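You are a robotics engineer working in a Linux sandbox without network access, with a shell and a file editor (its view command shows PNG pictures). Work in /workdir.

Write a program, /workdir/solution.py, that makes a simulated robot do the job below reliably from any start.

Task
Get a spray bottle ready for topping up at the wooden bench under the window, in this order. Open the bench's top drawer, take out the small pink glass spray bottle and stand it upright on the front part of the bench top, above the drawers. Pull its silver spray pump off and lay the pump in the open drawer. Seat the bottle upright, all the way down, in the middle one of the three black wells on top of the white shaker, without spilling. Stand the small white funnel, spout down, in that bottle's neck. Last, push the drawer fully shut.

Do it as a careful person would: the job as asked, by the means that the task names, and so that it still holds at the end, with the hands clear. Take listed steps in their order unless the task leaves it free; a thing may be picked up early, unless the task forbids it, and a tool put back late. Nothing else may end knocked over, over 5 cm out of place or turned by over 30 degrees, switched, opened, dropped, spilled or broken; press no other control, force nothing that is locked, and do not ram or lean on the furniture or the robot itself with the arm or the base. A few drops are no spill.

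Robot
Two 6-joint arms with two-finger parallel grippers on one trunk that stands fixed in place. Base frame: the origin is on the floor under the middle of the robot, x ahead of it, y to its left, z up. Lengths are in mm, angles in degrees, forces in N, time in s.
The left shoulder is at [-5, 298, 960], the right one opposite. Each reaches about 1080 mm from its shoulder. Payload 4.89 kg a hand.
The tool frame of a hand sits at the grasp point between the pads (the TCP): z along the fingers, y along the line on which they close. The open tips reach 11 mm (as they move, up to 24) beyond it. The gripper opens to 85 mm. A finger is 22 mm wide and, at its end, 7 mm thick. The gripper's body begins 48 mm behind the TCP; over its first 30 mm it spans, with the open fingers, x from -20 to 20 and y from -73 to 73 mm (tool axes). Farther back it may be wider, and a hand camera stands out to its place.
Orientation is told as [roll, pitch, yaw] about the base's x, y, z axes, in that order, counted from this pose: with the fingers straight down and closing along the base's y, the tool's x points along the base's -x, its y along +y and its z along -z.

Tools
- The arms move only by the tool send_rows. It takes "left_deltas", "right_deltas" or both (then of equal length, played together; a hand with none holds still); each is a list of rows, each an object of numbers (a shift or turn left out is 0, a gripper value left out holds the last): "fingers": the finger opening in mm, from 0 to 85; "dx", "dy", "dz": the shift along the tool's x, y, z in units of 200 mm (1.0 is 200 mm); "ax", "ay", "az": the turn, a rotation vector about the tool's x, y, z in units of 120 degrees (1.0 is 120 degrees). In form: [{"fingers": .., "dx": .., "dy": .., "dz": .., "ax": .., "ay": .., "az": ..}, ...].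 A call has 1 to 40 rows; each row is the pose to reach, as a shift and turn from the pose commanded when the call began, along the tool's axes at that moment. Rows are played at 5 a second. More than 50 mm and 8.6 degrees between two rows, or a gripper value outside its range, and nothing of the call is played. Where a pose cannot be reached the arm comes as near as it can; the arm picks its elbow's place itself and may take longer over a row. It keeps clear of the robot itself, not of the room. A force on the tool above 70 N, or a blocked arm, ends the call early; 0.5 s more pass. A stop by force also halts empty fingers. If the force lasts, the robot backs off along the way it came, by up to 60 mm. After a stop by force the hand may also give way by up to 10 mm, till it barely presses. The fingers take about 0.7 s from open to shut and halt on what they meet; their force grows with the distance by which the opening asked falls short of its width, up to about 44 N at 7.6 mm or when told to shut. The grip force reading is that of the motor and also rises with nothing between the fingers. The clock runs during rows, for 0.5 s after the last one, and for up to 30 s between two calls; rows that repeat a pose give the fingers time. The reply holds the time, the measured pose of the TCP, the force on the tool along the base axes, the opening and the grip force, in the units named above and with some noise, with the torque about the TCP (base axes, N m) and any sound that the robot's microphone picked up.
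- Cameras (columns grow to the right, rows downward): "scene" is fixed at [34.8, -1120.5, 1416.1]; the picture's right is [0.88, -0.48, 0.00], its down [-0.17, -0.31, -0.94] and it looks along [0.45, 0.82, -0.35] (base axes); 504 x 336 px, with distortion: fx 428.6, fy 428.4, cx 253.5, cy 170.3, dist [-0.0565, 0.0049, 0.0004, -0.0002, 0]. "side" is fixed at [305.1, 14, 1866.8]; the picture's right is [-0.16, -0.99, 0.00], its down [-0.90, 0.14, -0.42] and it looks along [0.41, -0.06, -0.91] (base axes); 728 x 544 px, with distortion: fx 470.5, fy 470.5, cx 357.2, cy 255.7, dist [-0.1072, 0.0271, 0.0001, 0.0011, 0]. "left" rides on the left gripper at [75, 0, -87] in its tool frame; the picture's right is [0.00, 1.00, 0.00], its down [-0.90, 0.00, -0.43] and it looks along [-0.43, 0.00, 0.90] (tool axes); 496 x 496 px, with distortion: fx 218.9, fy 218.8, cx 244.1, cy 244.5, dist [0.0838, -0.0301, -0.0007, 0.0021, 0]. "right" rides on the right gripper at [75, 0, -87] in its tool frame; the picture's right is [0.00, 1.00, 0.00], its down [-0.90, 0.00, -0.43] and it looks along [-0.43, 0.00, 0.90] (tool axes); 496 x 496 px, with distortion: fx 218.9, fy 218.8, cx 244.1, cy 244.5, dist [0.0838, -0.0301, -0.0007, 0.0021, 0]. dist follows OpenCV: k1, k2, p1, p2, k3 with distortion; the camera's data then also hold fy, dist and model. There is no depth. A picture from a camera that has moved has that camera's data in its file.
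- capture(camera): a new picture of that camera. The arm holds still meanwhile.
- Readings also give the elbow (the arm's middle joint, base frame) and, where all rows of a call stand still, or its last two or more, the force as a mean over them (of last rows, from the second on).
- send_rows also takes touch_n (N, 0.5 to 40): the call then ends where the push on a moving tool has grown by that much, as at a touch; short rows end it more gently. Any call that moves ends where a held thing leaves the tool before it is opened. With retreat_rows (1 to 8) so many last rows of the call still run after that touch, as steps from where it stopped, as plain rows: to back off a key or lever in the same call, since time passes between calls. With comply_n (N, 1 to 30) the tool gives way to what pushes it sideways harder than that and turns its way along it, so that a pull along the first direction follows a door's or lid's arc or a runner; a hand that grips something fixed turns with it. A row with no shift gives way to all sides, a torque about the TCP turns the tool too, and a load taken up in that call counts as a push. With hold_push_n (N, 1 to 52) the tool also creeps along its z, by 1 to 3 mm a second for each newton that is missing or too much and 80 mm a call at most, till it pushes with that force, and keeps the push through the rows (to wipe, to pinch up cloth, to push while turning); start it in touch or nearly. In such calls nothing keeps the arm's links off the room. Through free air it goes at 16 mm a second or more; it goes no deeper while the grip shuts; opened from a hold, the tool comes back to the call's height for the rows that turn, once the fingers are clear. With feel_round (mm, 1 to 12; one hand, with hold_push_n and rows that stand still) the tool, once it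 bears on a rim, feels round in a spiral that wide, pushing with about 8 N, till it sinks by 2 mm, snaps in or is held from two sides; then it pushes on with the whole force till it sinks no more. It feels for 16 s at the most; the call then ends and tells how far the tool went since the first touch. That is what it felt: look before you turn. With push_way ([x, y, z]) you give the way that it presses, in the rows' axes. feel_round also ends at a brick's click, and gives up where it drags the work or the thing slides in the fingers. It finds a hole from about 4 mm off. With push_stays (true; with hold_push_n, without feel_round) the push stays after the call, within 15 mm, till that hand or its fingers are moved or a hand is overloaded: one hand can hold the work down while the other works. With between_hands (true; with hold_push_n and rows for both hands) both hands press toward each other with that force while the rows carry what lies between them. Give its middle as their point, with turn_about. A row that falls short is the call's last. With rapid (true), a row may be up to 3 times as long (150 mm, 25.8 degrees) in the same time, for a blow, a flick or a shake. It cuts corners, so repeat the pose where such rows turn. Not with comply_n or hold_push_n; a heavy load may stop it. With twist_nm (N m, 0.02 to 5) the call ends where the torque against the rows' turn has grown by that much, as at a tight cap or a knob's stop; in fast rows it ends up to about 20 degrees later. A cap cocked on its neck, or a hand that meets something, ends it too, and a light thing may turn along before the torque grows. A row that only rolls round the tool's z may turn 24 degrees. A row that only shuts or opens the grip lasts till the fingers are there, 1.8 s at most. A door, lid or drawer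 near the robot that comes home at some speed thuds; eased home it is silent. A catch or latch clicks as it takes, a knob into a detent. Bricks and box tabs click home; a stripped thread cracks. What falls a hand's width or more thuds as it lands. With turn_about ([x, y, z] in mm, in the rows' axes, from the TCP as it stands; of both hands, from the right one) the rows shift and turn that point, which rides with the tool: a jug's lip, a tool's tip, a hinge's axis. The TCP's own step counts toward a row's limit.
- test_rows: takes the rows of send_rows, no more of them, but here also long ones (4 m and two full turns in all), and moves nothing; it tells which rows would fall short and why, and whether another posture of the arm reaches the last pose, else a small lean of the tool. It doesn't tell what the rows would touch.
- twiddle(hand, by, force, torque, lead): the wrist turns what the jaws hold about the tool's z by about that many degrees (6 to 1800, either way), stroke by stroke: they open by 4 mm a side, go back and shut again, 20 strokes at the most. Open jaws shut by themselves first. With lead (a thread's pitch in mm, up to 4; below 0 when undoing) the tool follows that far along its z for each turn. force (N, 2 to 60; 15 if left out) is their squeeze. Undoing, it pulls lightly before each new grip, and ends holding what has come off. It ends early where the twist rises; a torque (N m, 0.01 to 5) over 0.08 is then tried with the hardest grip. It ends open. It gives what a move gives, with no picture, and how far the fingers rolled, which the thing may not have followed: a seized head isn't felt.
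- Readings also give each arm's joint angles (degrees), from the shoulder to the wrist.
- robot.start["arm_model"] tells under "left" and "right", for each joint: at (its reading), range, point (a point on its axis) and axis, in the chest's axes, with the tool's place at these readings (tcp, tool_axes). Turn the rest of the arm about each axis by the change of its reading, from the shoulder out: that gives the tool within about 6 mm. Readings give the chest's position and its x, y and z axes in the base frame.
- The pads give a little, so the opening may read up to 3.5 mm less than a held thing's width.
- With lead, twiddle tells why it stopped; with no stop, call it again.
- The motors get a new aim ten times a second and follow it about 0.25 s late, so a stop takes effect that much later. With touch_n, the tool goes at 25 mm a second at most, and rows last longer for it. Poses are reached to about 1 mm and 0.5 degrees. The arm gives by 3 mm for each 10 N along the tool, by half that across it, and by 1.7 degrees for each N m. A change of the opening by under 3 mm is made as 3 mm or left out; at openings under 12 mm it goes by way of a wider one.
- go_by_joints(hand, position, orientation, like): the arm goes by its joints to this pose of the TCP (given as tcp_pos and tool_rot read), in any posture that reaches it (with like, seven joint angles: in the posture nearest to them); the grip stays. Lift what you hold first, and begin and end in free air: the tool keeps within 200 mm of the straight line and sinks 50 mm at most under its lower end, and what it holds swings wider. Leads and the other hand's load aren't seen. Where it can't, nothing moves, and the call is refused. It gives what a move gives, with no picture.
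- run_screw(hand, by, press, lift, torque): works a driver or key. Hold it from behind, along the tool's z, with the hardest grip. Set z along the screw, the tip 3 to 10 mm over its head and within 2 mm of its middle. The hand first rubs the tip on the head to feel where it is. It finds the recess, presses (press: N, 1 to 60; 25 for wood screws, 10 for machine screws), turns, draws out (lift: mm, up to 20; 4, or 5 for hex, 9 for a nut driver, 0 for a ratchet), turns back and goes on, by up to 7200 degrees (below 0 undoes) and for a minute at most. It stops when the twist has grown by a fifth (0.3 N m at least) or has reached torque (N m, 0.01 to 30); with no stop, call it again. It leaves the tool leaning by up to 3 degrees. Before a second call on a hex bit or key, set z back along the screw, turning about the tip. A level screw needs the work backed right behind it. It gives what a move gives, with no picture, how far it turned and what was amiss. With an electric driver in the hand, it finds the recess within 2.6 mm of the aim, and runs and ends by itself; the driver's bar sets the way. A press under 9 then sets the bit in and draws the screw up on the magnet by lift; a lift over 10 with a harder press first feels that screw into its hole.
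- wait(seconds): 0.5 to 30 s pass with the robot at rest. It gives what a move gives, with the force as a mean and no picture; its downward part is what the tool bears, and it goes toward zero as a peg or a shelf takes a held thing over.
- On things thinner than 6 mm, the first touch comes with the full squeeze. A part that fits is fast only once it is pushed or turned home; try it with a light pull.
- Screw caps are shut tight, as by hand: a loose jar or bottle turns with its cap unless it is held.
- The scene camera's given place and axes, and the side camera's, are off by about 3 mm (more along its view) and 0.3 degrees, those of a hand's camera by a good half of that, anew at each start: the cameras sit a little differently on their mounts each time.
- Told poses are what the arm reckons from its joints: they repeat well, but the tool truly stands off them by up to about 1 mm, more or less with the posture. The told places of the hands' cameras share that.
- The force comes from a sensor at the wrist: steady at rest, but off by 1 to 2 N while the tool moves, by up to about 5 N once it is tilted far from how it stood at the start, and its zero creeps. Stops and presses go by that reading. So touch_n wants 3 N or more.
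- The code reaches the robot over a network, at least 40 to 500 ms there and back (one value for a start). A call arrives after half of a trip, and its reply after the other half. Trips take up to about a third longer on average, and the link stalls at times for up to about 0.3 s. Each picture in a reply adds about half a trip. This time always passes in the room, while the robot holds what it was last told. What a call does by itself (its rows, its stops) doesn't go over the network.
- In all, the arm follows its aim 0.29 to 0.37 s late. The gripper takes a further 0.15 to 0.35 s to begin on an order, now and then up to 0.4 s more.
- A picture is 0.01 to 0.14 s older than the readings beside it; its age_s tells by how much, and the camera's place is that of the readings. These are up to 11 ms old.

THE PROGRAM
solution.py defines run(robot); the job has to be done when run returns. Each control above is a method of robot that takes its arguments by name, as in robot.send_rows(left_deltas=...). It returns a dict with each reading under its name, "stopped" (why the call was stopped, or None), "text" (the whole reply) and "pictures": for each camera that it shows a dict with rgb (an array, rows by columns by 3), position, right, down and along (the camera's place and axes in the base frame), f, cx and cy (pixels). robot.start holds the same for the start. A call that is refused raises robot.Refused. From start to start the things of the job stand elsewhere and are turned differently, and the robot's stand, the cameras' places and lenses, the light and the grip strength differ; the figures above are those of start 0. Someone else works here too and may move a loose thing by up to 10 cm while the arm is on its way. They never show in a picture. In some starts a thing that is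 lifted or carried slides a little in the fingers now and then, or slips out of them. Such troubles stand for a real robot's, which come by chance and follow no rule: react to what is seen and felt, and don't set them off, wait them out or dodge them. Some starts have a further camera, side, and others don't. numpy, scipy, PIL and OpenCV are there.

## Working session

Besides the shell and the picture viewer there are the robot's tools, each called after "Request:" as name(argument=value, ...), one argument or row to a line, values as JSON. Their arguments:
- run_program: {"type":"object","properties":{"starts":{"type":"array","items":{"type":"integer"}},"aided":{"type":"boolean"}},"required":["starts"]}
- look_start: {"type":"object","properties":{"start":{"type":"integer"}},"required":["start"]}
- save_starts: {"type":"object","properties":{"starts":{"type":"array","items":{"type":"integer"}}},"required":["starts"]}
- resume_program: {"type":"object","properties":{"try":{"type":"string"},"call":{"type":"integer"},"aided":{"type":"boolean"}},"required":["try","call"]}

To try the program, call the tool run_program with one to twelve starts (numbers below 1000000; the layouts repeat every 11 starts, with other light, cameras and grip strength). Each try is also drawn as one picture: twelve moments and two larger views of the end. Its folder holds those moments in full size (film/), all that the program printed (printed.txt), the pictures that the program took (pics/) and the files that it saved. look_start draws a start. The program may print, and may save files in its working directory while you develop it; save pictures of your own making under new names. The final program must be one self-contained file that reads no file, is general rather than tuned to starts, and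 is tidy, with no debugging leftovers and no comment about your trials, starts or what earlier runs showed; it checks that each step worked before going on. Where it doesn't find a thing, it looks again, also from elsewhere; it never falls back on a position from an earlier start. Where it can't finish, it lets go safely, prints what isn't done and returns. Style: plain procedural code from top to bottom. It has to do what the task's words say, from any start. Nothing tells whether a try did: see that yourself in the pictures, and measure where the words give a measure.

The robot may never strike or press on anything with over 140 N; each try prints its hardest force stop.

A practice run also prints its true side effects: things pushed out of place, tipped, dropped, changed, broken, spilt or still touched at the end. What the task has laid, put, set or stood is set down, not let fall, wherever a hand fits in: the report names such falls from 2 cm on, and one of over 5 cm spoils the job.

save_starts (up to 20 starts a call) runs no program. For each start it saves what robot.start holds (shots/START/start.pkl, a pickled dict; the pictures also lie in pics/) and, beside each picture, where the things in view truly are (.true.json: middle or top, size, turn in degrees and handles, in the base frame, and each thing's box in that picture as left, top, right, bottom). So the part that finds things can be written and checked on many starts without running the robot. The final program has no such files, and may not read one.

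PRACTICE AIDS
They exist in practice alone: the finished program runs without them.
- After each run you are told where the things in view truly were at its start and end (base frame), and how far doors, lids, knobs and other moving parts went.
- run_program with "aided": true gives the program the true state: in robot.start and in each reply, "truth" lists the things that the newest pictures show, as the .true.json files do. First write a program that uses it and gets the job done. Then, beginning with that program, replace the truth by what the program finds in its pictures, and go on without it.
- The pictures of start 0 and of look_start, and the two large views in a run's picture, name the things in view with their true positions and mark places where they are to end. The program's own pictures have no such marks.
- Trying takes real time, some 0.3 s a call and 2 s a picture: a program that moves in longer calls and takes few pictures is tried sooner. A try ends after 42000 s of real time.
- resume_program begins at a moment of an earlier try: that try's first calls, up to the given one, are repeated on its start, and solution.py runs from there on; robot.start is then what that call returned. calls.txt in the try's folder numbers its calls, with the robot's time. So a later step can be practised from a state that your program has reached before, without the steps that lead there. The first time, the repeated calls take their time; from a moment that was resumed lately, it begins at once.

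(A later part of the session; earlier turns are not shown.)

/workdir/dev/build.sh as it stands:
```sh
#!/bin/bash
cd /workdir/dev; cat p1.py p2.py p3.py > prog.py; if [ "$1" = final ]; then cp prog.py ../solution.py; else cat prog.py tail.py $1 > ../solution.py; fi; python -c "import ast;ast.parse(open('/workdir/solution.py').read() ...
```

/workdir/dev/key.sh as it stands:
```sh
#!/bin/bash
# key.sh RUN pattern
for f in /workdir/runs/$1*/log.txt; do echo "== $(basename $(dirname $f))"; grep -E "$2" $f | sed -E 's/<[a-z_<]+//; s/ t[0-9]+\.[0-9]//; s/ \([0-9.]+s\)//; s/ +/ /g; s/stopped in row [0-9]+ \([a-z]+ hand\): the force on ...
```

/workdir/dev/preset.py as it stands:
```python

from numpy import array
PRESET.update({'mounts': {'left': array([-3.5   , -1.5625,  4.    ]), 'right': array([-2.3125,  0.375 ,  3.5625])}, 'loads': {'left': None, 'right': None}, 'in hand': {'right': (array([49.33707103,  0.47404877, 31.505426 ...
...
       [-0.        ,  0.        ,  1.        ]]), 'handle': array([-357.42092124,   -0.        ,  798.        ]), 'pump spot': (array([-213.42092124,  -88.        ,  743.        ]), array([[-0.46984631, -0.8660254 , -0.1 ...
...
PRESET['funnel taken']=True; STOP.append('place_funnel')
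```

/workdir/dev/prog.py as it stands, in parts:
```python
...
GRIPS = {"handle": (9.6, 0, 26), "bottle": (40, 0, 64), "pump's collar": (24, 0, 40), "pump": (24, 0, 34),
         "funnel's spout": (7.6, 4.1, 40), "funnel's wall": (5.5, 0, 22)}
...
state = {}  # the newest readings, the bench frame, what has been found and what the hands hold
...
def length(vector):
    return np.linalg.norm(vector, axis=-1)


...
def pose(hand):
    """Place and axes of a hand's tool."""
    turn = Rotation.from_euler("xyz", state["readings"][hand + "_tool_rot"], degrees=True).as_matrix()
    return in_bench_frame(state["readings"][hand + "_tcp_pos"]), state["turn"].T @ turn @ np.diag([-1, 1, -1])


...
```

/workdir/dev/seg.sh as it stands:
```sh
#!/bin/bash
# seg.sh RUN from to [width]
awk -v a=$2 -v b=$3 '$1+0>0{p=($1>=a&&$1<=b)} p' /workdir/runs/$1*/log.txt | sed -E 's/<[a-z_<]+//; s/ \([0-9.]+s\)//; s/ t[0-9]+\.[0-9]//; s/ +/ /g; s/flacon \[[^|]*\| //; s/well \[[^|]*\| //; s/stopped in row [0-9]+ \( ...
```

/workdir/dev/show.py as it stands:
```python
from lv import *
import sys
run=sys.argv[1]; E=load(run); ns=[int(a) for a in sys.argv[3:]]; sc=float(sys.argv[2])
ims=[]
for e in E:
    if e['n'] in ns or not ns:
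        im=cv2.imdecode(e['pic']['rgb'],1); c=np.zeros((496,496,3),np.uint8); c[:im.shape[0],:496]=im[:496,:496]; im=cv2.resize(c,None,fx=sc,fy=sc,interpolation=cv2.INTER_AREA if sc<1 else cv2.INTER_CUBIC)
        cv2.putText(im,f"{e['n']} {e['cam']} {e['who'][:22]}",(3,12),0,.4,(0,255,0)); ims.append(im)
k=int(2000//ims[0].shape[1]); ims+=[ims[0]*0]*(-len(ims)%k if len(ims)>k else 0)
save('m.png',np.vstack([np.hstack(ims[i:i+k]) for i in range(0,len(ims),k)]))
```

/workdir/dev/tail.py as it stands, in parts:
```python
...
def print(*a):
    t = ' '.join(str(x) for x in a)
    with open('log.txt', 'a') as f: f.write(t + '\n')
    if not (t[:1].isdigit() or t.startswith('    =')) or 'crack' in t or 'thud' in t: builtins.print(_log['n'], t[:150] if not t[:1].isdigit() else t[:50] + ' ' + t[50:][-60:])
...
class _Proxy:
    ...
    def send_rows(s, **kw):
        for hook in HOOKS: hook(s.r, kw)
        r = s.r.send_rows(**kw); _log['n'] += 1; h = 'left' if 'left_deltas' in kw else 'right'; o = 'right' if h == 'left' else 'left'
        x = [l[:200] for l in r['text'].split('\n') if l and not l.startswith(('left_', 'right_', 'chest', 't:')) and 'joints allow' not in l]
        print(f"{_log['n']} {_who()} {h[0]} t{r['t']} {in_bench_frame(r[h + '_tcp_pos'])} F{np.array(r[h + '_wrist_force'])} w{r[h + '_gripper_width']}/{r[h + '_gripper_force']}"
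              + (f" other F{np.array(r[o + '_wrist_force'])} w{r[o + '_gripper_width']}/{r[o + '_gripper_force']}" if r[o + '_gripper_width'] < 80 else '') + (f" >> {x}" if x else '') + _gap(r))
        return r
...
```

Request:
run_program(
  starts=[2,13,15,17,6],
  aided=true,
)

```text
start 2: the program ran to its end; ended at 499 s after 186 calls; force stops 0; side effects: none; picture: runs/033_start2/film.png
truly, at the start (base frame, mm): top closure drawer middle [843.0, -200.0, 756.0], slid to 0.0 (shut 0.0, open 354.0); bottling bench front top [710.0, -70.0, 900.0], turned -90.0 degrees; shaker middle well top [920.0, -110.0, 984.0], turned -90.0 degrees; funnel middle [711.0, 92.0, 926.0], turned 52.0 degrees; spray flacon middle [690.0, -320.0, 937.0], turned -180.0 degrees
truly, at the end (base frame, mm): top closure drawer middle [843.0, -200.0, 756.0], slid to 0.0 (shut 0.0, open 354.0); spray flacon middle [919.0, -111.0, 1021.0], turned -172.0 degrees; bottling bench front top [710.0, -70.0, 900.0], turned -90.0 degrees; shaker middle well top [920.0, -110.0, 984.0], turned -90.0 degrees; funnel middle [923.0, -113.0, 1062.0], turned -26.0 degrees; spray flacon middle [690.0, 350.0, 937.0], turned -180.0 degrees; laser engraver door middle [769.0, -591.0, 1039.0], turned to 0.0 degrees (shut 0.0, open 110.0); spray pump middle [669.0, 487.0, 919.0], turned -90.0 degrees
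truly, parts that move: top closure drawer slides from 0 (shut) to 354 (open) mm: 0 at the start, 0 to 336.3 on the way, 0 at the end; laser engraver door turns from 0 (shut) to 110 (open) degrees: 0 at the start, 0 to 0 on the way, 0 at the end; shaker speed dial turns from 0 (shut) to 180 (open) degrees: 0 at the start, 0 to 0 on the way, 0 at the end; shaker tray slides from 0 (shut) to 12 (open) mm: 0 at the start, 0 to 0 on the way, 0 at the end; middle closure drawer slides from 0 (shut) to 354 (open) mm: 0 at the start, 0 to 0 on the way, 0 at the end; piston filler dose dial turns from 0 (shut) to 180 (open) degrees: 90 at the start, 90 to 90 on the way, 90 at the end; piston filler lever turns from 0 (shut) to 65 (open) degrees: -0 at the start, -0 to -0 on the way, -0 at the end; air rinser valve plate slides from 0 (shut) to 5 (open) mm: -0 at the start, -0 to -0 on the way, -0 at the end
186 The bottle is ready for topping up.

start 13: the program ran to its end; ended at 624 s after 233 calls; force stops 0; side effects: none; picture: runs/033_start13/film.png
truly, at the start (base frame, mm): top closure drawer middle [843.0, -200.0, 756.0], slid to 0.0 (shut 0.0, open 354.0); bottling bench front top [710.0, -70.0, 900.0], turned -90.0 degrees; shaker middle well top [920.0, -110.0, 984.0], turned -90.0 degrees; funnel middle [711.0, 92.0, 926.0], turned 52.0 degrees; spray flacon middle [690.0, -320.0, 937.0], turned 180.0 degrees; spray pump middle [759.0, -373.0, 919.0], turned -90.0 degrees; laser engraver door middle [769.0, -591.0, 1039.0], turned to 0.0 degrees (shut 0.0, open 110.0); spray flacon middle [690.0, 350.0, 937.0], turned 180.0 degrees; shaker speed dial middle [800.0, -185.0, 938.0], turned to 0.0 degrees (shut 0.0, open 180.0)
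truly, at the end (base frame, mm): top closure drawer middle [843.0, -200.0, 756.0], slid to 0.0 (shut 0.0, open 354.0); spray flacon middle [920.0, -111.0, 1021.0], turned -170.0 degrees; bottling bench front top [710.0, -70.0, 900.0], turned -90.0 degrees; shaker middle well top [920.0, -110.0, 984.0], turned -90.0 degrees; funnel middle [920.0, -115.0, 1062.0], turned -87.0 degrees; spray flacon middle [690.0, 350.0, 937.0], turned 180.0 degrees; laser engraver door middle [769.0, -591.0, 1039.0], turned to 0.0 degrees (shut 0.0, open 110.0); spray pump middle [669.0, 487.0, 919.0], turned -90.0 degrees
truly, parts that move: top closure drawer slides from 0 (shut) to 354 (open) mm: 0 at the start, 0 to 337 on the way, 0 at the end; laser engraver door turns from 0 (shut) to 110 (open) degrees: 0 at the start, 0 to 0 on the way, 0 at the end; shaker speed dial turns from 0 (shut) to 180 (open) degrees: 0 at the start, 0 to 0 on the way, 0 at the end; shaker tray slides from 0 (shut) to 12 (open) mm: 0 at the start, 0 to 0 on the way, 0 at the end; middle closure drawer slides from 0 (shut) to 354 (open) mm: 0 at the start, 0 to 0 on the way, 0 at the end; piston filler dose dial turns from 0 (shut) to 180 (open) degrees: 90 at the start, 90 to 90 on the way, 90 at the end; piston filler lever turns from 0 (shut) to 65 (open) degrees: -0 at the start, -0 to -0 on the way, -0 at the end; air rinser valve plate slides from 0 (shut) to 5 (open) mm: -0 at the start, -0 to -0 on the way, -0 at the end
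146 While trying to stand the funnel in the bottle: the funnel's wall is not in the right hand.
227 227 slide_drawer<shut_drawer l t611.3 [-24.5  18.2 e now lies on the row's line, as far along as the tool got"]
233 The bottle is ready for topping up.

start 15: the program ran to its end; ended at 566 s after 189 calls; force stops 0; side effects: none; picture: runs/033_start15/film.png
truly, at the start (base frame, mm): top closure drawer middle [893.0, -250.0, 756.0], slid to 0.0 (shut 0.0, open 354.0); bottling bench front top [760.0, -120.0, 900.0], turned -90.0 degrees; shaker middle well top [970.0, -160.0, 984.0], turned -90.0 degrees; funnel middle [739.0, 140.0, 926.0], turned -98.0 degrees; spray flacon middle [740.0, -370.0, 937.0], turned 180.0 degrees
truly, at the end (base frame, mm): top closure drawer middle [893.0, -250.0, 756.0], slid to 0.0 (shut 0.0, open 354.0); spray flacon middle [969.0, -161.0, 1021.0], turned -170.0 degrees; bottling bench front top [760.0, -120.0, 900.0], turned -90.0 degrees; shaker middle well top [970.0, -160.0, 984.0], turned -90.0 degrees; funnel middle [967.0, -158.0, 1061.0], turned 124.0 degrees; spray flacon middle [740.0, 300.0, 937.0], turned 180.0 degrees; spray pump middle [719.0, 437.0, 919.0], turned -90.0 degrees
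truly, parts that move: top closure drawer slides from 0 (shut) to 354 (open) mm: 0 at the start, 0 to 335.7 on the way, 0 at the end; shaker speed dial turns from 0 (shut) to 180 (open) degrees: 0 at the start, 0 to 0 on the way, 0 at the end; shaker tray slides from 0 (shut) to 12 (open) mm: 0 at the start, 0 to 0 on the way, 0 at the end; middle closure drawer slides from 0 (shut) to 354 (open) mm: 0 at the start, 0 to 0 on the way, 0 at the end; piston filler dose dial turns from 0 (shut) to 180 (open) degrees: 90 at the start, 90 to 90 on the way, 90 at the end; piston filler lever turns from 0 (shut) to 65 (open) degrees: -0 at the start, -0 to -0 on the way, -0 at the end; air rinser valve plate slides from 0 (shut) to 5 (open) mm: -0 at the start, -0 to -0 on the way, -0 at the end
189 The bottle is ready for topping up.

start 17: the program ran to its end; ended at 545 s after 187 calls; force stops 0; side effects: none; picture: runs/033_start17/film.png
truly, at the start (base frame, mm): top closure drawer middle [843.0, -200.0, 756.0], slid to 0.0 (shut 0.0, open 354.0); bottling bench front top [710.0, -70.0, 900.0], turned -90.0 degrees; shaker middle well top [920.0, -110.0, 984.0], turned -90.0 degrees; funnel middle [674.0, 130.0, 926.0], turned -44.0 degrees; spray flacon middle [690.0, -320.0, 937.0], turned -180.0 degrees; spray pump middle [759.0, -372.0, 919.0], turned -90.0 degrees; laser engraver door middle [769.0, -591.0, 1039.0], turned to 0.0 degrees (shut 0.0, open 110.0); shaker speed dial middle [800.0, -185.0, 938.0], turned to 0.0 degrees (shut 0.0, open 180.0)
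truly, at the end (base frame, mm): top closure drawer middle [843.0, -200.0, 756.0], slid to 0.0 (shut 0.0, open 354.0); spray flacon middle [919.0, -110.0, 1021.0], turned -170.0 degrees; bottling bench front top [710.0, -70.0, 900.0], turned -90.0 degrees; shaker middle well top [920.0, -110.0, 984.0], turned -90.0 degrees; funnel middle [921.0, -106.0, 1061.0], turned 67.0 degrees; spray flacon middle [690.0, 350.0, 937.0], turned -180.0 degrees; laser engraver door middle [769.0, -591.0, 1039.0], turned to 0.0 degrees (shut 0.0, open 110.0); spray pump middle [669.0, 487.0, 919.0], turned -90.0 degrees
truly, parts that move: top closure drawer slides from 0 (shut) to 354 (open) mm: 0 at the start, 0 to 334.8 on the way, 0 at the end; laser engraver door turns from 0 (shut) to 110 (open) degrees: 0 at the start, 0 to 0 on the way, 0 at the end; shaker speed dial turns from 0 (shut) to 180 (open) degrees: 0 at the start, 0 to 0 on the way, 0 at the end; shaker tray slides from 0 (shut) to 12 (open) mm: 0 at the start, 0 to 0 on the way, -0 at the end; middle closure drawer slides from 0 (shut) to 354 (open) mm: 0 at the start, 0 to 0 on the way, 0 at the end; piston filler dose dial turns from 0 (shut) to 180 (open) degrees: 90 at the start, 90 to 90 on the way, 90 at the end; piston filler lever turns from 0 (shut) to 65 (open) degrees: -0 at the start, -0 to -0 on the way, -0 at the end; air rinser valve plate slides from 0 (shut) to 5 (open) mm: -0 at the start, -0 to -0 on the way, -0 at the end
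187 The bottle is ready for topping up.

start 6: the program ran to its end; ended at 485 s after 187 calls; force stops 0; side effects: none; picture: runs/033_start6/film.png
truly, at the start (base frame, mm): top closure drawer middle [843.0, -200.0, 756.0], slid to 0.0 (shut 0.0, open 354.0); bottling bench front top [710.0, -70.0, 900.0], turned -90.0 degrees; shaker middle well top [920.0, -110.0, 984.0], turned -90.0 degrees; funnel middle [674.0, 130.0, 926.0], turned -44.0 degrees; spray flacon middle [690.0, -320.0, 937.0], turned -180.0 degrees
truly, at the end (base frame, mm): top closure drawer middle [843.0, -200.0, 756.0], slid to -0.0 (shut 0.0, open 354.0); spray flacon middle [917.0, -112.0, 1021.0], turned -174.0 degrees; bottling bench front top [710.0, -70.0, 900.0], turned -90.0 degrees; shaker middle well top [920.0, -110.0, 984.0], turned -90.0 degrees; funnel middle [919.0, -108.0, 1061.0], turned 65.0 degrees; spray flacon middle [690.0, 350.0, 937.0], turned -180.0 degrees; laser engraver door middle [769.0, -591.0, 1039.0], turned to 0.0 degrees (shut 0.0, open 110.0); spray pump middle [669.0, 487.0, 919.0], turned -90.0 degrees
truly, parts that move: top closure drawer slides from 0 (shut) to 354 (open) mm: 0 at the start, 0 to 335.1 on the way, -0 at the end; laser engraver door turns from 0 (shut) to 110 (open) degrees: 0 at the start, 0 to 0 on the way, 0 at the end; shaker speed dial turns from 0 (shut) to 180 (open) degrees: 0 at the start, 0 to 0 on the way, 0 at the end; shaker tray slides from 0 (shut) to 12 (open) mm: 0 at the start, 0 to 0 on the way, -0 at the end; middle closure drawer slides from 0 (shut) to 354 (open) mm: 0 at the start, 0 to 0 on the way, 0 at the end; piston filler dose dial turns from 0 (shut) to 180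 (open) degrees: 90 at the start, 90 to 90 on the way, 90 at the end; piston filler lever turns from 0 (shut) to 65 (open) degrees: -0 at the start, -0 to -0 on the way, -0 at the end; air rinser valve plate slides from 0 (shut) to 5 (open) mm: -0 at the start, -0 to -0 on the way, -0 at the end
181 181 slide_drawer<shut_drawer l t472.6 [-25.7  16.6 e now lies on the row's line, as far along as the tool got"]
187 The bottle is ready for topping up.
```

```bash
cd /workdir/dev && ./seg.sh 033_start13 138 205 170; ./key.sh 033_start6 "slide_drawer" 400
```

```text
138 hand_over r [ 83.6 123. 1039.3] F[ 0.9 -0.6 0.2] w22.4/0.1 other F[0.9 4.3 3.2] w7.6/17.1
139 hand_over r [ 84.9 143.6 1027.1] F[ 0.7 -0.6 0.2] w22.4/0.0 other F[0.9 4.5 3.1] w7.6/16.9
140 take r [ 85. 143.6 1027.1] F[ 0.5 -0.8 0.3] w13.5/0.0 other F[1.3 4.6 3. ] w7.6/16.7
141 take r [ 85. 143.6 1027.2] F[ 0.7 -0.4 0.9] w5.7/18.7 other F[1.3 4. 2.6] w7.6/16.6
142 release l [ 85.4 213.2 1005.7] F[1.2 4.5 3.2] w40.0/0.1 other F[ 0.6 -0.8 0.2] w5.7/18.9
143 back_off l [ 85.6 276.9 1035.6] F[1.1 3.4 3.4] w40.0/0.1 other F[ 0.5 -0.7 0.2] w5.7/18.5
144 rise l [ 85.3 276.9 1079.8] F[1.4 4.1 2.8] w40.0/0.0 other F[ 0.5 -0.7 0.4] w5.7/19.1
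145 park l [-229.7 483.4 1200.3] F[0.2 0.4 0. ] w85.3/0.1 other F[ 0.4 -0.6 0.4] w5.7/18.0
146 rise r [ 84.7 143.8 1046.8] F[ 0.5 -0.2 -0.3] w0.0/16.9 >> ['stopped in row 5 (right hand): the held thing left the tool; the commanded pose is now the measured one']
While trying to stand the funnel in the bottle: the funnel's wall is not in the right hand.
147 release r [ 84.8 143.8 1046.9] F[ 0.8 -0.4 -0.5] w21.9/0.1
148 recover r [ 84.4 91.8 1082.2] F[ 0.5 0.3 -0.2] w21.9/0.1
149 park r [-230.6 -357. 1250. ] F[0.9 0.1 0. ] w85.3/0.1
150 well_views r [ 243.2 62.3 1148.9] F[ 0.9 -1.4 0.5] w70.5/0.0
151 well_views PIC right funnel [ 58.6 101.2 926. ] y143.0 t0
152 well_views r [ 237. 112. 1149.2] F[ 1.8 -2.4 1. ] w70.5/0.2
153 well_views PIC right funnel [ 58.6 101.2 926. ] y143.0 t0
154 park r [ 80.3 111. 1149.8] F[ 2.6 -2.1 0.7] w70.5/0.0
155 park r [-231.5 -356.1 1249. ] F[0.6 0.5 0.2] w85.3/0.0
 = best_fit funnel_in_neck [-3.8 6.2 -3.4 7. 7.5] score 0.25
156 survey l [ 30.4 269.8 1148.1] F[-0.4 -0.1 -0.2] w85.3/0.1
157 survey PIC left funnel [ 58.6 101.2 926. ] y143.0 t0
158 survey l [ 60.1 350.4 1148.2] F[ 0. -0.1 0.4] w85.3/0.2
159 survey PIC left funnel [ 58.6 101.2 926. ] y143.0 t0
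160 survey l [ 29.5 430.1 1148.4] F[ 0.7 -0.7 0.1] w85.3/0.0
161 survey PIC left funnel [ 58.6 101.2 926. ] y143.0 t0
 = best_fit standing [166. 476. 900.] score 0.30
 = lying find [156. 481.9 922.4] axis [-0.232, -0.898, -0.375] score 0.38
162 survey l [ 27.8 79.5 1146.9] F[ 0.3 -0.1 -0.6] w84.8/0.1 >> ['left hand out of reach, approached as far as the arm can: row 12 (row 12: joint 3 at its end (1 is at th
163 survey PIC left funnel [ 58.6 101.2 926. ] y143.0 t0
164 survey l [ 31.1 81.5 1146.5] F[-0.4 0.1 0.4] w85.3/0.0 >> ['left hand out of reach, approached as far as the arm can: row 1 (row 1: joint 3 at its end (1 is at the sh
165 survey PIC left funnel [ 58.6 101.2 926. ] y143.0 t0
166 survey l [ 30. 170.2 1147.8] F[-0.4 -0.5 0.9] w85.3/0.0
167 survey PIC left funnel [ 58.6 101.2 926. ] y143.0 t0
 = best_fit standing [ 61.2 97.1 900. ] score 0.63
168 hover l [ 61.3 97.7 1035.1] F[-0.3 0.5 0.3] w40.8/0.1
169 hover PIC left funnel [ 58.6 101.2 926. ] y143.0 t0
 = best_fit standing [ 63.4 97.5 900. ] score 0.65
170 take_standing_funnel PIC left funnel [ 58.6 101.2 926. ] y143.0 t0
 = tab_way take_standing_funnel [-0.8 0.6 -0. ]
171 take_standing_funnel l [ 46.9 88. 997.7] F[-0.9 0.1 -0.3] w40.8/0.1
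172 take_standing_funnel PIC left funnel [ 58.6 101.2 926. ] y143.0 t0
 = best_fit standing [ 62.9 98.1 900. ] score 0.81
 = best_fit standing [ 62.5 97.8 900. ] score 0.73
173 take_standing_funnel l [ 59. 95.3 954.3] F[-0.1 0.4 -0.8] w40.8/0.1
174 take l [ 59. 95.2 954.3] F[-0.2 0.3 -0.4] w13.5/0.0
175 take l [ 59. 95.2 954.4] F[-0.3 0.2 -0.1] w7.6/17.6
176 rise l [ 58.9 95.5 1025.1] F[-0.7 0.3 -1.3] w7.6/16.7
177 hand_over l [ 74.9 259.9 1030.5] F[0. 0.4 0.9] w7.6/17.1
178 hand_over l [ 85.7 233.8 1035.3] F[0.8 4.1 2.8] w7.6/17.9
179 hand_over l [ 84.8 213.6 1006.4] F[1.4 3.4 3.3] w7.6/17.2
180 hand_over r [ 53.9 31.1 1145.1] F[ 0. -0.3 -0.2] w22.4/0.0 other F[1.5 3.5 4.2] w7.6/17.6
181 hand_over r [ 85. 85. 1054.6] F[ 0.5 -0.8 0.3] w22.4/0.1 other F[1.6 3.5 4.1] w7.6/17.1
182 hand_over PIC left funnel [ 80.6 185.2 1000. ] y-177.0 t83
183 hand_over PIC right funnel [ 80.6 185.2 1000. ] y-177.0 t83
 = held hand_over [ 84.7 159.6 997.5] axis [0.021, 0.992, 0.128] score 0.73
184 hand_over r [ 83.6 121.8 1039.1] F[ 1.1 -1.6 0.6] w22.4/0.0 other F[1. 3.3 4.5] w7.6/17.4
185 hand_over r [ 84.5 143.2 1027. ] F[ 0.7 -1.4 0.6] w22.4/0.2 other F[1. 3.7 4.3] w7.6/17.1
186 take r [ 84.7 143.2 1026. ] F[ 0.6 -1.3 0.6] w13.2/0.1 other F[0.7 3.3 4.5] w7.6/17.4
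187 take r [ 84.7 143.2 1026.1] F[ 0.4 -1.1 1.3] w5.7/19.5 other F[1. 3.4 4. ] w7.6/17.6
188 release l [ 85.1 213.1 1006.1] F[1.1 3.8 4.6] w40.0/0.1 other F[ 0.9 -1.6 0.7] w5.7/18.3
189 back_off l [ 84.8 276.6 1035.5] F[1.1 2.9 2.7] w40.0/0.0 other F[ 0.9 -1.6 0.7] w5.7/18.7
190 rise l [ 85. 276.4 1079.9] F[1.1 3.4 3.2] w40.0/0.0 other F[ 0.6 -1.3 0.6] w5.7/18.6
191 park l [-229. 484.6 1199.6] F[0.8 0. 0.5] w85.3/0.1 other F[ 0.8 -1.3 0.9] w5.7/18.9
192 rise r [ 84.9 143.6 1086.3] F[ 0.2 -0.9 -0.5] w5.7/18.4
193 insert_funnel r [ 111.7 80. 1148.4] F[ 1.4 -1.5 0.4] w5.7/18.2
194 watch_well l [ 204. 231.7 1198.1] F[-0.4 3.7 2.1] w20.0/0.1 other F[ 1.5 -1.7 0.1] w5.7/18.9
195 watch_well l [ 264.5 191.6 1167.1] F[-0.1 3.5 2.1] w20.0/0.0 other F[ 0.8 -1.6 0.3] w5.7/18.8
196 insert_funnel r [ 261.5 81. 1138.5] F[ 0.8 -1.7 0.2] w5.7/18.9 other F[0. 3.8 1.8] w20.0/0.0
197 dip_spout PIC left funnel [ 292.6 90.2 1101. ] y-89.0 t177
 = best_fit camera_error [0.2 0.4] score 0.39
 = refine camera_error [0.2 0.2] score 0.58
198 dip_spout PIC right funnel [ 292.6 90.2 1101. ] y-89.0 t177
 = best_fit camera_error [-1.4 -0.8] score 0.48
 = refine camera_error [-1.8 -1.1] score 0.66
199 see_spout PIC left funnel [ 292.6 90.2 1101. ] y-89.0 t177
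200 see_spout PIC right funnel [ 292.6 90.2 1101. ] y-89.0 t177
 = held see_spout [ 291.3 94.1 1127. ] axis [0.04, 0.001, -0.999] score 0.69
201 dip_spout r [ 260.2 78.8 1139.4] F[ 0.9 -1.3 0.1] w5.7/18.4 other F[0.3 3.7 1.9] w20.0/0.0
202 see_spout PIC left funnel [ 289.6 88.2 1100. ] y-89.0 t179
203 see_spout PIC right funnel [ 289.6 88.2 1100. ] y-89.0 t179
 = held see_spout [ 289.4 92.1 1127.1] axis [0.005, 0.0, -1.0] score 0.68
204 dip_spout r [ 260.1 79. 1130.6] F[ 1.3 -1. 0.8] w5.1/18.2 other F[0. 4.1 1.7] w20.0/0.0
205 dip_spout r [ 259.9 79. 1115.5] F[ 1.3 -1.5 1. ] w5.1/18.5 other F[0.1 4.2 2.1] w20.0/0.2
== 033_start6
18 slide_drawer l [-361. 20. 803.2] F[5.1 3. 0.4] w9.6/42.6
180 slide_drawer l [-40.8 16.8 803.2] F[-6.7 -0.8 0.2] w9.6/42.5
181 slide_drawer l [-25.7 16.6 803. ] F[-2.1 0.2 0.7] w9.6/42.3 >> ['heard: thud', "TOUCH
```

View /workdir/runs/033_start13/film.png

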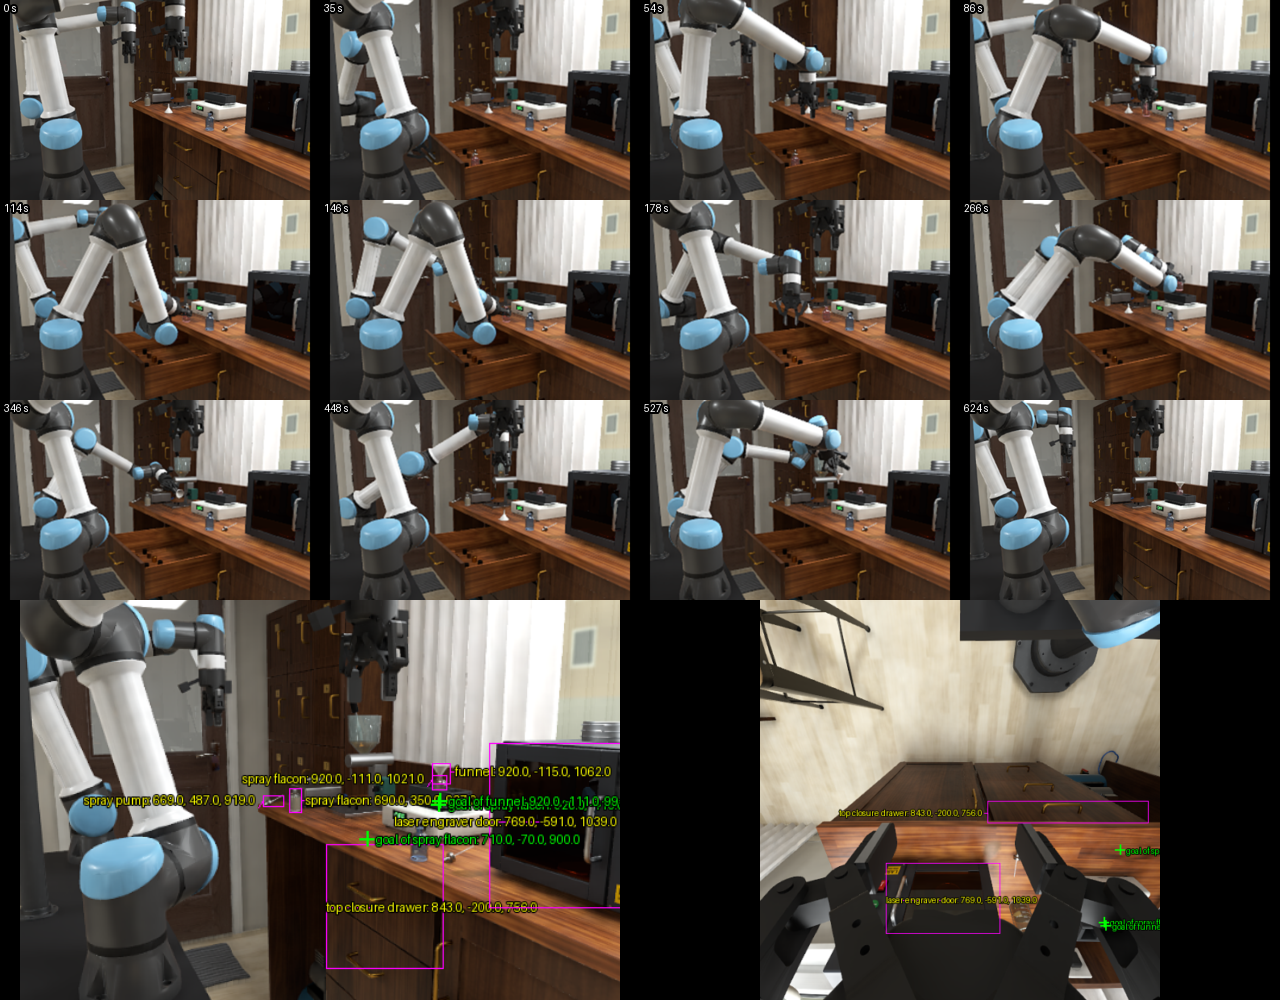

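```bash
cd /workdir/dev && cat pre.py; echo ----; tail -c 900 preset.py; echo; ./seg.sh 033_start2 24 92 130
```

```text
import sys,glob,pickle,numpy as np
# pre.py RUN LASTDONESTEP [extra python]
order=['find_bench','open_drawer','stand_bottle','move_pump','seat_bottle','place_funnel','shut_drawer']
st=pickle.load(open(glob.glob(f'/workdir/runs/{sys.argv[1]}*/state_{sys.argv[2]}.pkl')[0],'rb'))
print('call',st.pop('n'),file=sys.stderr)
with np.printoptions(precision=8,suppress=True): print("\nfrom numpy import array\nPRESET.update(%r)\nSKIP+=%r"%(st,order[:order.index(sys.argv[2])+1]))
for x in sys.argv[3:]: print(x)
----
47404877, 31.5054263 ]), array([-0.91283418,  0.002138  , -0.40832486])), 'left': (array([63.72803218,  0.16221601, 55.14200721]), array([-0.82114921,  0.00199216, -0.57071009]))}, 'origin': array([ 679.12480366, -253.66000675,    0.        ]), 'turn': array([[ 0.99999048, -0.00436331,  0.        ],
       [ 0.00436331,  0.99999048,  0.        ],
       [-0.        ,  0.        ,  1.        ]]), 'handle': array([-357.42092124,   -0.        ,  798.        ]), 'pump spot': (array([-213.42092124,  -88.        ,  743.        ]), array([[-0.46984631, -0.8660254 , -0.17101007],
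       [-0.81379768,  0.5       , -0.29619813],
       [ 0.34202014,  0.        , -0.93969262]])), 'well': array([289. ,  92.5, 984. ]), 'bottle': array([289.125,  90.875, 984.   ])})
SKIP+=['find_bench', 'open_drawer', 'stand_bottle', 'move_pump', 'seat_bottle']
PRESET['funnel taken']=True; STOP.append('place_funnel')

24 survey r [-120.9 -79.6 963.9] F[ 0.1 -0.2 -0.6] w85.2/0.1
25 survey PIC right funnel [ 83.2 292.1 926. ] y52.0 t0 | y pump [-161.5 -15.8 769. ] y-180.0 t0
26 survey r [-90.4 -0. 965.2] F[ 0.6 -0.3 -0.1] w85.2/0.1
27 survey PIC right funnel [ 83.2 292.1 926. ] y52.0 t0 | y pump [-161.5 -15.8 769. ] y-180.0 t0
28 survey r [-120.5 80.2 965.2] F[ 0.2 -0.6 0. ] w85.2/0.1
29 survey PIC right funnel [ 83.2 292.1 926. ] y52.0 t0 | y pump [-161.5 -15.8 769. ] y-180.0 t0
 = best_fit standing [-162.2 -15.4 717. ] score 0.48
30 hover r [-162. -15.7 851. ] F[ 0. -0.4 -0.7] w64.4/0.0
31 hover PIC right funnel [ 83.2 292.1 926. ] y52.0 t0 | y pump [-161.5 -15.8 769. ] y-180.0 t0
 = best_fit standing [-162.1 -15.9 717. ] score 0.44
32 take_from_above r [-162.5 -16.4 841. ] F[ 0.4 -0.1 -0.4] w64.0/0.1
33 take_from_above r [-161.9 -16.1 770.7] F[ 0.2 0.2 -0.3] w64.0/0.1
34 take r [-161.9 -16.1 770.7] F[ 0.1 0.2 -0.3] w40.0/20.1
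35 rise r [-162.5 -15.6 988.6] F[ 0.4 0.1 -1.3] w40.0/20.3
36 stand_at_front r [ 50.9 59.2 983.6] F[ 0.1 0. -1.6] w40.0/20.6
37 stand_at_front r [ 50.3 60.1 983.5] F[ 0.2 -0.1 -1.4] w40.0/20.6
38 lower r [ 50.5 60.1 954.4] F[ 0.7 -0.1 0. ] w40.0/20.5 >> ["TOUCH
39 release r [ 50.5 60.1 954.4] F[ 0.4 -0.1 0. ] w64.4/0.0
40 back_off r [ 50.4 59.9 1034.5] F[ 0.3 -0.3 -0.6] w64.4/0.0
41 hover r [ 34.5 59.7 1032.4] F[ 0.1 0. -0.3] w64.4/0.0
42 hover PIC right funnel [ 83.2 292.1 926. ] y52.0 t0 | y pump [ 50.2 60.4 952. ] y-172.0 t0
 = best_fit standing [ 50.1 60.4 900. ] score 0.44
43 survey r [-120.8 -79.4 964.4] F[ 0.2 0.3 -0.4] w85.2/0.1
44 survey PIC right funnel [ 83.2 292.1 926. ] y52.0 t0 | y pump [ 50.2 60.4 952. ] y-172.0 t0
45 survey r [-90.8 -0.1 965.1] F[ 0.1 -0.3 -0.6] w85.2/0.1
46 survey PIC right funnel [ 83.2 292.1 926. ] y52.0 t0 | y pump [ 50.2 60.4 952. ] y-172.0 t0
47 survey r [-120.2 80.1 964.6] F[0.3 0. 0.1] w85.2/0.0
48 survey PIC right funnel [ 83.2 292.1 926. ] y52.0 t0 | y pump [ 50.2 60.4 952. ] y-172.0 t0
 = pump_spot move_pump [-200.6 60. 743. ] 60
49 hover r [ 34.1 59.7 1032.4] F[-0.1 0. -0.4] w64.4/0.1
50 hover PIC right funnel [ 83.2 292.1 926. ] y52.0 t0 | y pump [ 50.2 60.4 952. ] y-172.0 t0
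 = best_fit standing [ 50.9 60.5 900. ] score 0.43
51 move_pump PIC right funnel [ 83.2 292.1 926. ] y52.0 t0 | y pump [ 50.2 60.4 952. ] y-172.0 t0
52 take_from_side r [ -27.2 6.4 1040.2] F[ 1. -0.1 0.2] w70.4/0.1
53 take_from_side r [ -1.7 24.3 952.2] F[ 0.5 -0.7 0.4] w70.4/0.1
54 take_from_side PIC right funnel [ 83.2 292.1 926. ] y52.0 t0 | y pump [ 50.2 60.4 952. ] y-172.0 t0
 = best_fit standing [ 51.5 61.1 900. ] score 0.36
55 take_from_side r [ 43.2 55.1 928.2] F[ 0.1 -1. 0.7] w70.4/0.1
56 take r [ 43.1 55. 928.3] F[ 0.3 -1.3 1.1] w38.0/21.2
57 pull_pump l [ 50.5 126.6 1083.7] F[-1.2 0.4 -1.1] w40.4/0.0 other F[ 0.5 -0.3 0.9] w38.0/20.6
58 pull_pump l [ 51.2 106.5 1009.3] F[-1.4 0.4 -0.8] w40.4/0.2 other F[ 0.3 -0.4 1.2] w38.0/20.6
59 pull_pump l [ 50.1 69.3 982.9] F[-1.1 0.2 -1. ] w40.4/0.0 other F[ 0.5 -0.7 1.2] w38.0/20.9 GAP 13
60 take l [ 50. 69.4 982.9] F[-1.2 0.3 -1.1] w23.6/20.6 other F[ 0.2 -0.8 0.8] w38.0/21.0 GAP 18
61 pull_pump l [ 51. 69.5 1003.4] F[-1.1 0.4 -0.8] w23.6/20.9 other F[ 0.5 -0.8 1.1] w38.0/20.2 >> ['heard: pop']
62 pull_pump l [ 50.8 69.7 1068.1] F[-1. 0.4 -0.9] w23.6/20.6 other F[ 0.3 -0.7 1. ] w38.0/20.5
63 pull_pump l [ -80. 150.6 1063.1] F[-1. -0.2 -0.9] w23.6/21.2 other F[ 0.5 -1.1 1.1] w38.0/20.6
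64 lower r [ 43.1 55.1 928.3] F[ 1. -0.7 1.1] w38.0/20.9 other F[-0.8 0. -0.6] w23.6/21.1 >> ["TOUCH
65 release r [ 43.1 55.1 928.3] F[ 0.4 -0.6 0.4] w64.4/0.0 other F[-0.8 -0.1 -0.8] w23.6/21.0
66 back_off r [ -8.6 18.2 957. ] F[1. 0. 0.] w64.4/0.0 other F[-0.8 0. -1. ] w23.6/20.2
67 rise r [ -8.7 18. 1080. ] F[ 0.2 -0.6 0. ] w64.4/0.2 other F[-0.9 -0.4 -0.6] w23.6/20.5
68 park r [-234.8 -355.9 1249.8] F[ 0.2 0.1 -0.8] w85.2/0.1 other F[-0.9 -0.1 -0.8] w23.6/20.9
69 lay_pump l [-110.4 99.8 1020.1] F[ 0.2 0.2 -0.4] w23.6/20.5
70 lay_pump l [-200.4 60.5 962.9] F[ 0.3 0.2 -0.8] w23.6/20.6
71 lay_pump l [-200.8 59.8 783.1] F[-0.5 0.3 -0.7] w23.6/20.5
72 lower l [-200.6 59.6 743.4] F[-0.3 0.1 0.1] w23.6/20.5 >> ["TOUCH
73 release l [-200.7 59.6 743.4] F[-0.3 0.2 -0.5] w33.6/0.1
74 lay_pump l [-200.7 59.6 803.4] F[-0.4 0.5 -0.9] w33.6/0.1
75 lay_pump l [-200.5 59.5 963.1] F[-0.7 0.7 -1. ] w33.6/0.0
76 survey l [-119.8 -79.6 965. ] F[-0.1 0.6 -0.3] w85.2/0.1
77 survey PIC left funnel [ 83.2 292.1 926. ] y52.0 t0
78 survey l [-90.7 -0.1 964.9] F[-0.6 0.3 -0.4] w85.2/0.0
79 survey PIC left funnel [ 83.2 292.1 926. ] y52.0 t0 | y pump [-210. 40.6 735. ] y-38.0 t108
80 survey l [-120.6 80.5 964.9] F[-0.2 0.4 -0.4] w85.2/0.0
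81 survey PIC left funnel [ 83.2 292.1 926. ] y52.0 t0 | y pump [-210. 40.6 735. ] y-38.0 t108
 = lying find [-236.6 -2.2 752.1] axis [0.486, 0.817, -0.309] score 0.61
82 rise l [-120.7 80.6 1079.9] F[ 0. 0.3 -0.6] w85.2/0.0
83 park l [-228.8 481.8 1199.9] F[ 0.3 0.3 -0.3] w85.2/0.0
84 find_well r [ 129.5 60.2 1200.3] F[ 0.2 -0.4 -0.3] w85.2/0.2
85 find_well PIC right funnel [ 83.2 292.1 926. ] y52.0 t0
 = best_fit find_well [ 288.8 86.8 1020. -0.5] score 0.77
86 find_well r [ 218.6 87. 1149.7] F[ 0.4 -0.6 0.1] w85.2/0.1
87 find_well PIC right funnel [ 83.2 292.1 926. ] y52.0 t0
 = refine find_well [ 289.5 87. 1020. -1.2] score 0.71
88 find_well r [ 90. 86.8 1148.9] F[ 0.4 -0.5 0.2] w85.2/0.0
89 hover r [ 35.1 60.2 1033.7] F[ 0.5 -0.7 0.1] w64.4/0.2
90 hover PIC right funnel [ 83.2 292.1 926. ] y52.0 t0
 = best_fit standing [ 50. 60.4 900. ] score 0.45
91 take_from_side r [ -43.5 43.9 1039.7] F[ 0.7 -0.8 -0.2] w70.4/0.0
92 take_from_side r [-13. 49.5 982.6] F[ 0.7 -0.6 -0.3] w70.0/0.1
```

```bash
cd /workdir/dev && cat > drop.py <<'E'

def DROP(hand, part, when, tilt=(0, 0, 0), shift=(0, 0, 0), width=60):
    flag = []
    def hook(r, kw):
        if flag or state['loads'][hand] != part or hand + '_deltas' not in kw or not when(): return
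        flag.append(1)
        n = int(max(length(tilt) / 7, length(shift) / 20)) + 1
        v = np.r_[np.array(shift) @ pose(hand)[1] / 200, np.array(tilt) / 120]
        row = lambda s, **k: dict(zip(("dx", "dy", "dz", "ax", "ay", "az"), (v * s).tolist()), **k)
        r.send_rows(**{hand + '_deltas': [row((i + 1) / n) for i in range(n)] + [row(1)] * 2 + [row(1, fingers=width)] * 6 + [row(1 - (i + 1) / n, fingers=width) for i in range(n)]})
        r.send_rows(**{hand + '_deltas': [{'fingers': GRIPS[part][1]}] * 5})
        print('DROPPED', part)
    HOOKS.append(hook)
E
(python pre.py 033_start2 open_drawer; cat drop.py; echo "DROP('right','bottle',lambda: pose('right')[0][2]>950 and pose('right')[0][0]<0, tilt=(0,25,0), shift=(0,0,-130)); STOP.append('stand_bottle')") > preset.py && ./build.sh preset.py
```

```text
call 23
```

Request:
resume_program(
  try="033_start2",
  call=23,
  aided=true,
)

```text
start 2: the program ran to its end; ended at 232 s after 48 calls; force stops 0; side effects: spare cap was pushed out of place; picture: runs/034_start2/film.png
truly, at the start (base frame, mm): top closure drawer middle [843.0, -200.0, 756.0], slid to 0.0 (shut 0.0, open 354.0); bottling bench front top [710.0, -70.0, 900.0], turned -90.0 degrees; shaker middle well top [920.0, -110.0, 984.0], turned -90.0 degrees; funnel middle [711.0, 92.0, 926.0], turned 52.0 degrees; spray flacon middle [690.0, -320.0, 937.0], turned -180.0 degrees
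truly, at the end (base frame, mm): top closure drawer middle [507.0, -200.0, 756.0], slid to 336.3 (shut 0.0, open 354.0); spray flacon middle [679.0, -140.0, 937.0], turned 33.0 degrees; bottling bench front top [710.0, -70.0, 900.0], turned -90.0 degrees; top closure drawer inside top [490.0, -200.0, 717.0], turned -90.0 degrees; shaker middle well top [920.0, -110.0, 984.0], turned -90.0 degrees; funnel middle [711.0, 92.0, 926.0], turned 52.0 degrees; spray pump middle [679.0, -140.0, 952.0], turned 33.0 degrees; shaker speed dial middle [800.0, -185.0, 938.0], turned to 0.0 degrees (shut 0.0, open 180.0); spray flacon middle [690.0, -320.0, 937.0], turned -180.0 degrees; shaker tray middle [920.0, -110.0, 997.0], slid to 0.0 (shut 0.0, open 12.0); spray pump middle [759.0, -372.0, 919.0], turned -90.0 degrees; shaker middle [920.0, -110.0, 935.0], turned -90.0 degrees; spare cap middle [504.0, -140.0, 731.0], turned 180.0 degrees; spare cap middle [505.0, -199.0, 731.0], turned -180.0 degrees; spare cap middle [504.0, -80.0, 731.0], turned 180.0 degrees; spare cap middle [505.0, -21.0, 731.0], turned 180.0 degrees
truly, parts that move: top closure drawer slides from 0 (shut) to 354 (open) mm: 0 at the start, 0 to 336.3 on the way, 336.3 at the end; laser engraver door turns from 0 (shut) to 110 (open) degrees: 0 at the start, 0 to 0 on the way, 0 at the end; shaker speed dial turns from 0 (shut) to 180 (open) degrees: 0 at the start, 0 to 0 on the way, 0 at the end; shaker tray slides from 0 (shut) to 12 (open) mm: 0 at the start, 0 to 0 on the way, 0 at the end; middle closure drawer slides from 0 (shut) to 354 (open) mm: 0 at the start, 0 to 0 on the way, 0 at the end; piston filler dose dial turns from 0 (shut) to 180 (open) degrees: 90 at the start, 90 to 90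 on the way, 90 at the end
12 DROPPED bottle
13 While trying to stand the bottle on the bench: the bottle is not in the right hand.
46 The bottle is ready for topping up.
```

```bash
cd /workdir/dev && ./seg.sh 034 10 50 150; python show.py 034 1 17 24 26
```

```text
10 take_from_above r [-161.5 -15.7 770.9] F[ 0.1 0.6 -0.3] w64.0/0.0
11 take r [-161.6 -15.7 770.9] F[ 0.1 0.4 -0.3] w40.0/20.7
12 rise r [-162.1 -15.1 988.9] F[ 0.2 -0.1 -1.2] w40.0/20.8
DROPPED bottle
13 stand_at_front r [ 51.6 59.6 983.7] F[ 0.2 -0.2 -0.5] w0.0/16.6
While trying to stand the bottle on the bench: the bottle is not in the right hand.
14 release r [ 51.6 59.5 983.7] F[ 0.2 0. -0.5] w64.0/0.1
15 recover r [ 51.1 59.6 1048.7] F[ 0.4 -0.1 -0.3] w64.0/0.1
16 rise r [ 51.1 59.6 1079.8] F[ 0.3 0.2 -0.6] w64.0/0.0
17 park r [-234.1 -356.5 1251.2] F[ 0.2 0.5 -0.3] w85.2/0.0
18 survey r [-119.2 -80.4 965.8] F[ 0.1 -0.4 -0.1] w85.2/0.0
19 survey PIC right funnel [ 83.2 292.1 926. ] y52.0 t0 | y pump [-175.9 -61.7 735. ] y39.0 t92
20 survey r [-89.4 0.1 965. ] F[-0.1 -0.1 -0.4] w85.2/0.0
21 survey PIC right funnel [ 83.2 292.1 926. ] y52.0 t0 | y pump [-175.9 -61.7 735. ] y39.0 t92
22 survey r [-121.1 80.2 964.8] F[ 0.4 0.6 -0.1] w85.2/0.0
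23 survey PIC right funnel [ 83.2 292.1 926. ] y52.0 t0
 = best_fit standing [-192.2 -31.6 717. ] score 0.14
 = lying find [-206.6 -17.4 737. ] axis [0.556, -0.831, -0.0] score 0.31
24 rise r [-121.3 80. 1099.9] F[-0.2 -0.1 0.1] w85.2/0.1
25 take_lying r [-167.2 -75.5 1100.2] F[ 0.3 0.2 -0.5] w85.2/0.1
26 turn_to r [-167.3 -75.5 1100.4] F[-1. 0.7 -0.1] w85.2/0.1
27 take_lying r [-168. -74.9 1069.8] F[-1.2 0.4 -0.5] w64.0/0.0
28 take_lying r [-167.5 -75.7 826. ] F[-0.7 0.6 -0.6] w64.0/0.1
29 take_lying PIC right funnel [ 83.2 292.1 926. ] y52.0 t0 | y pump [-175.9 -61.7 735. ] y39.0 t92
 = lying take_lying [-206.4 -18.5 737. ] axis [0.57, -0.822, -0.0] score 0.30
30 take_lying r [-166.9 -76.3 827. ] F[-0.9 0.3 -0.6] w64.0/0.0
31 take_lying PIC right funnel [ 83.2 292.1 926. ] y52.0 t0 | y pump [-175.9 -61.7 735. ] y39.0 t92
 = lying take_lying [-206.5 -18.8 737. ] axis [0.574, -0.819, -0.0] score 0.27
32 take_lying r [-165.8 -75.9 826.2] F[-1.1 0.3 -0.5] w64.0/0.1
33 take_lying r [-188.1 -46.3 744.5] F[-0.9 -0.3 -0.1] w64.0/0.1
34 take r [-188.1 -46.3 744.6] F[-1.2 -0.1 0.3] w36.8/21.0
35 rise r [-188. -46. 980.1] F[-0.9 0.1 -1.9] w36.8/20.7
36 rise r [-187.4 -46.7 1019.6] F[-0.8 0.7 -1.7] w36.8/20.9
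37 take_lying r [-187.4 -46.7 1019.5] F[-0.6 0.6 -1.8] w36.8/20.7
38 turn_to r [-188. -46.3 1019.6] F[-0.8 0.5 -1.1] w36.8/20.8
39 stand_at_front r [ 18.3 46.9 969.9] F[ 0.6 -1. -0.5] w36.8/20.6
40 stand_at_front r [ 42.3 58.7 963.1] F[ 0.2 -1.1 -0.2] w36.8/20.3
41 lower r [ 42.7 58.9 934. ] F[ 1.7 -0.5 1.1] w36.8/21.4 >> ["TOUCH
42 release r [ 42.6 58.9 934. ] F[ 1.3 -0.6 0.3] w64.4/0.0
43 back_off r [-29.2 45.8 966.1] F[ 0.8 -0.6 0.2] w64.4/0.1
44 rise r [ -29.4 45.2 1030.5] F[ 0.8 -0.7 -0.3] w64.4/0.1
45 hover r [ 34.6 60.3 1032.4] F[ 0.1 -0.8 -0.1] w64.4/0.0
46 hover PIC right funnel [ 83.2 292.1 926. ] y52.0 t0 | y pump [ 49.2 60.4 952. ] y33.0 t0
 = best_fit standing [ 48.6 60.1 900. ] score 0.45
The bottle is ready for topping up.Traceback (most recent call last):
  File "/workdir/dev/show.py", line 3, in <module>
    run=sys.argv[1]; E=load(run); ns=[int(a) for a in sys.argv[3:]]; sc=float(sys.argv[2])
                       ~~~~^^^^^
  File "/workdir/dev/lv.py", line 6, in load
    try: out.append(dict(pickle.load(f),start=int(run.split('start')[1].split('_')[0])))
                                                  ~~~~~~~~~~~~~~~~~~^^^
IndexError: list index out of range
```

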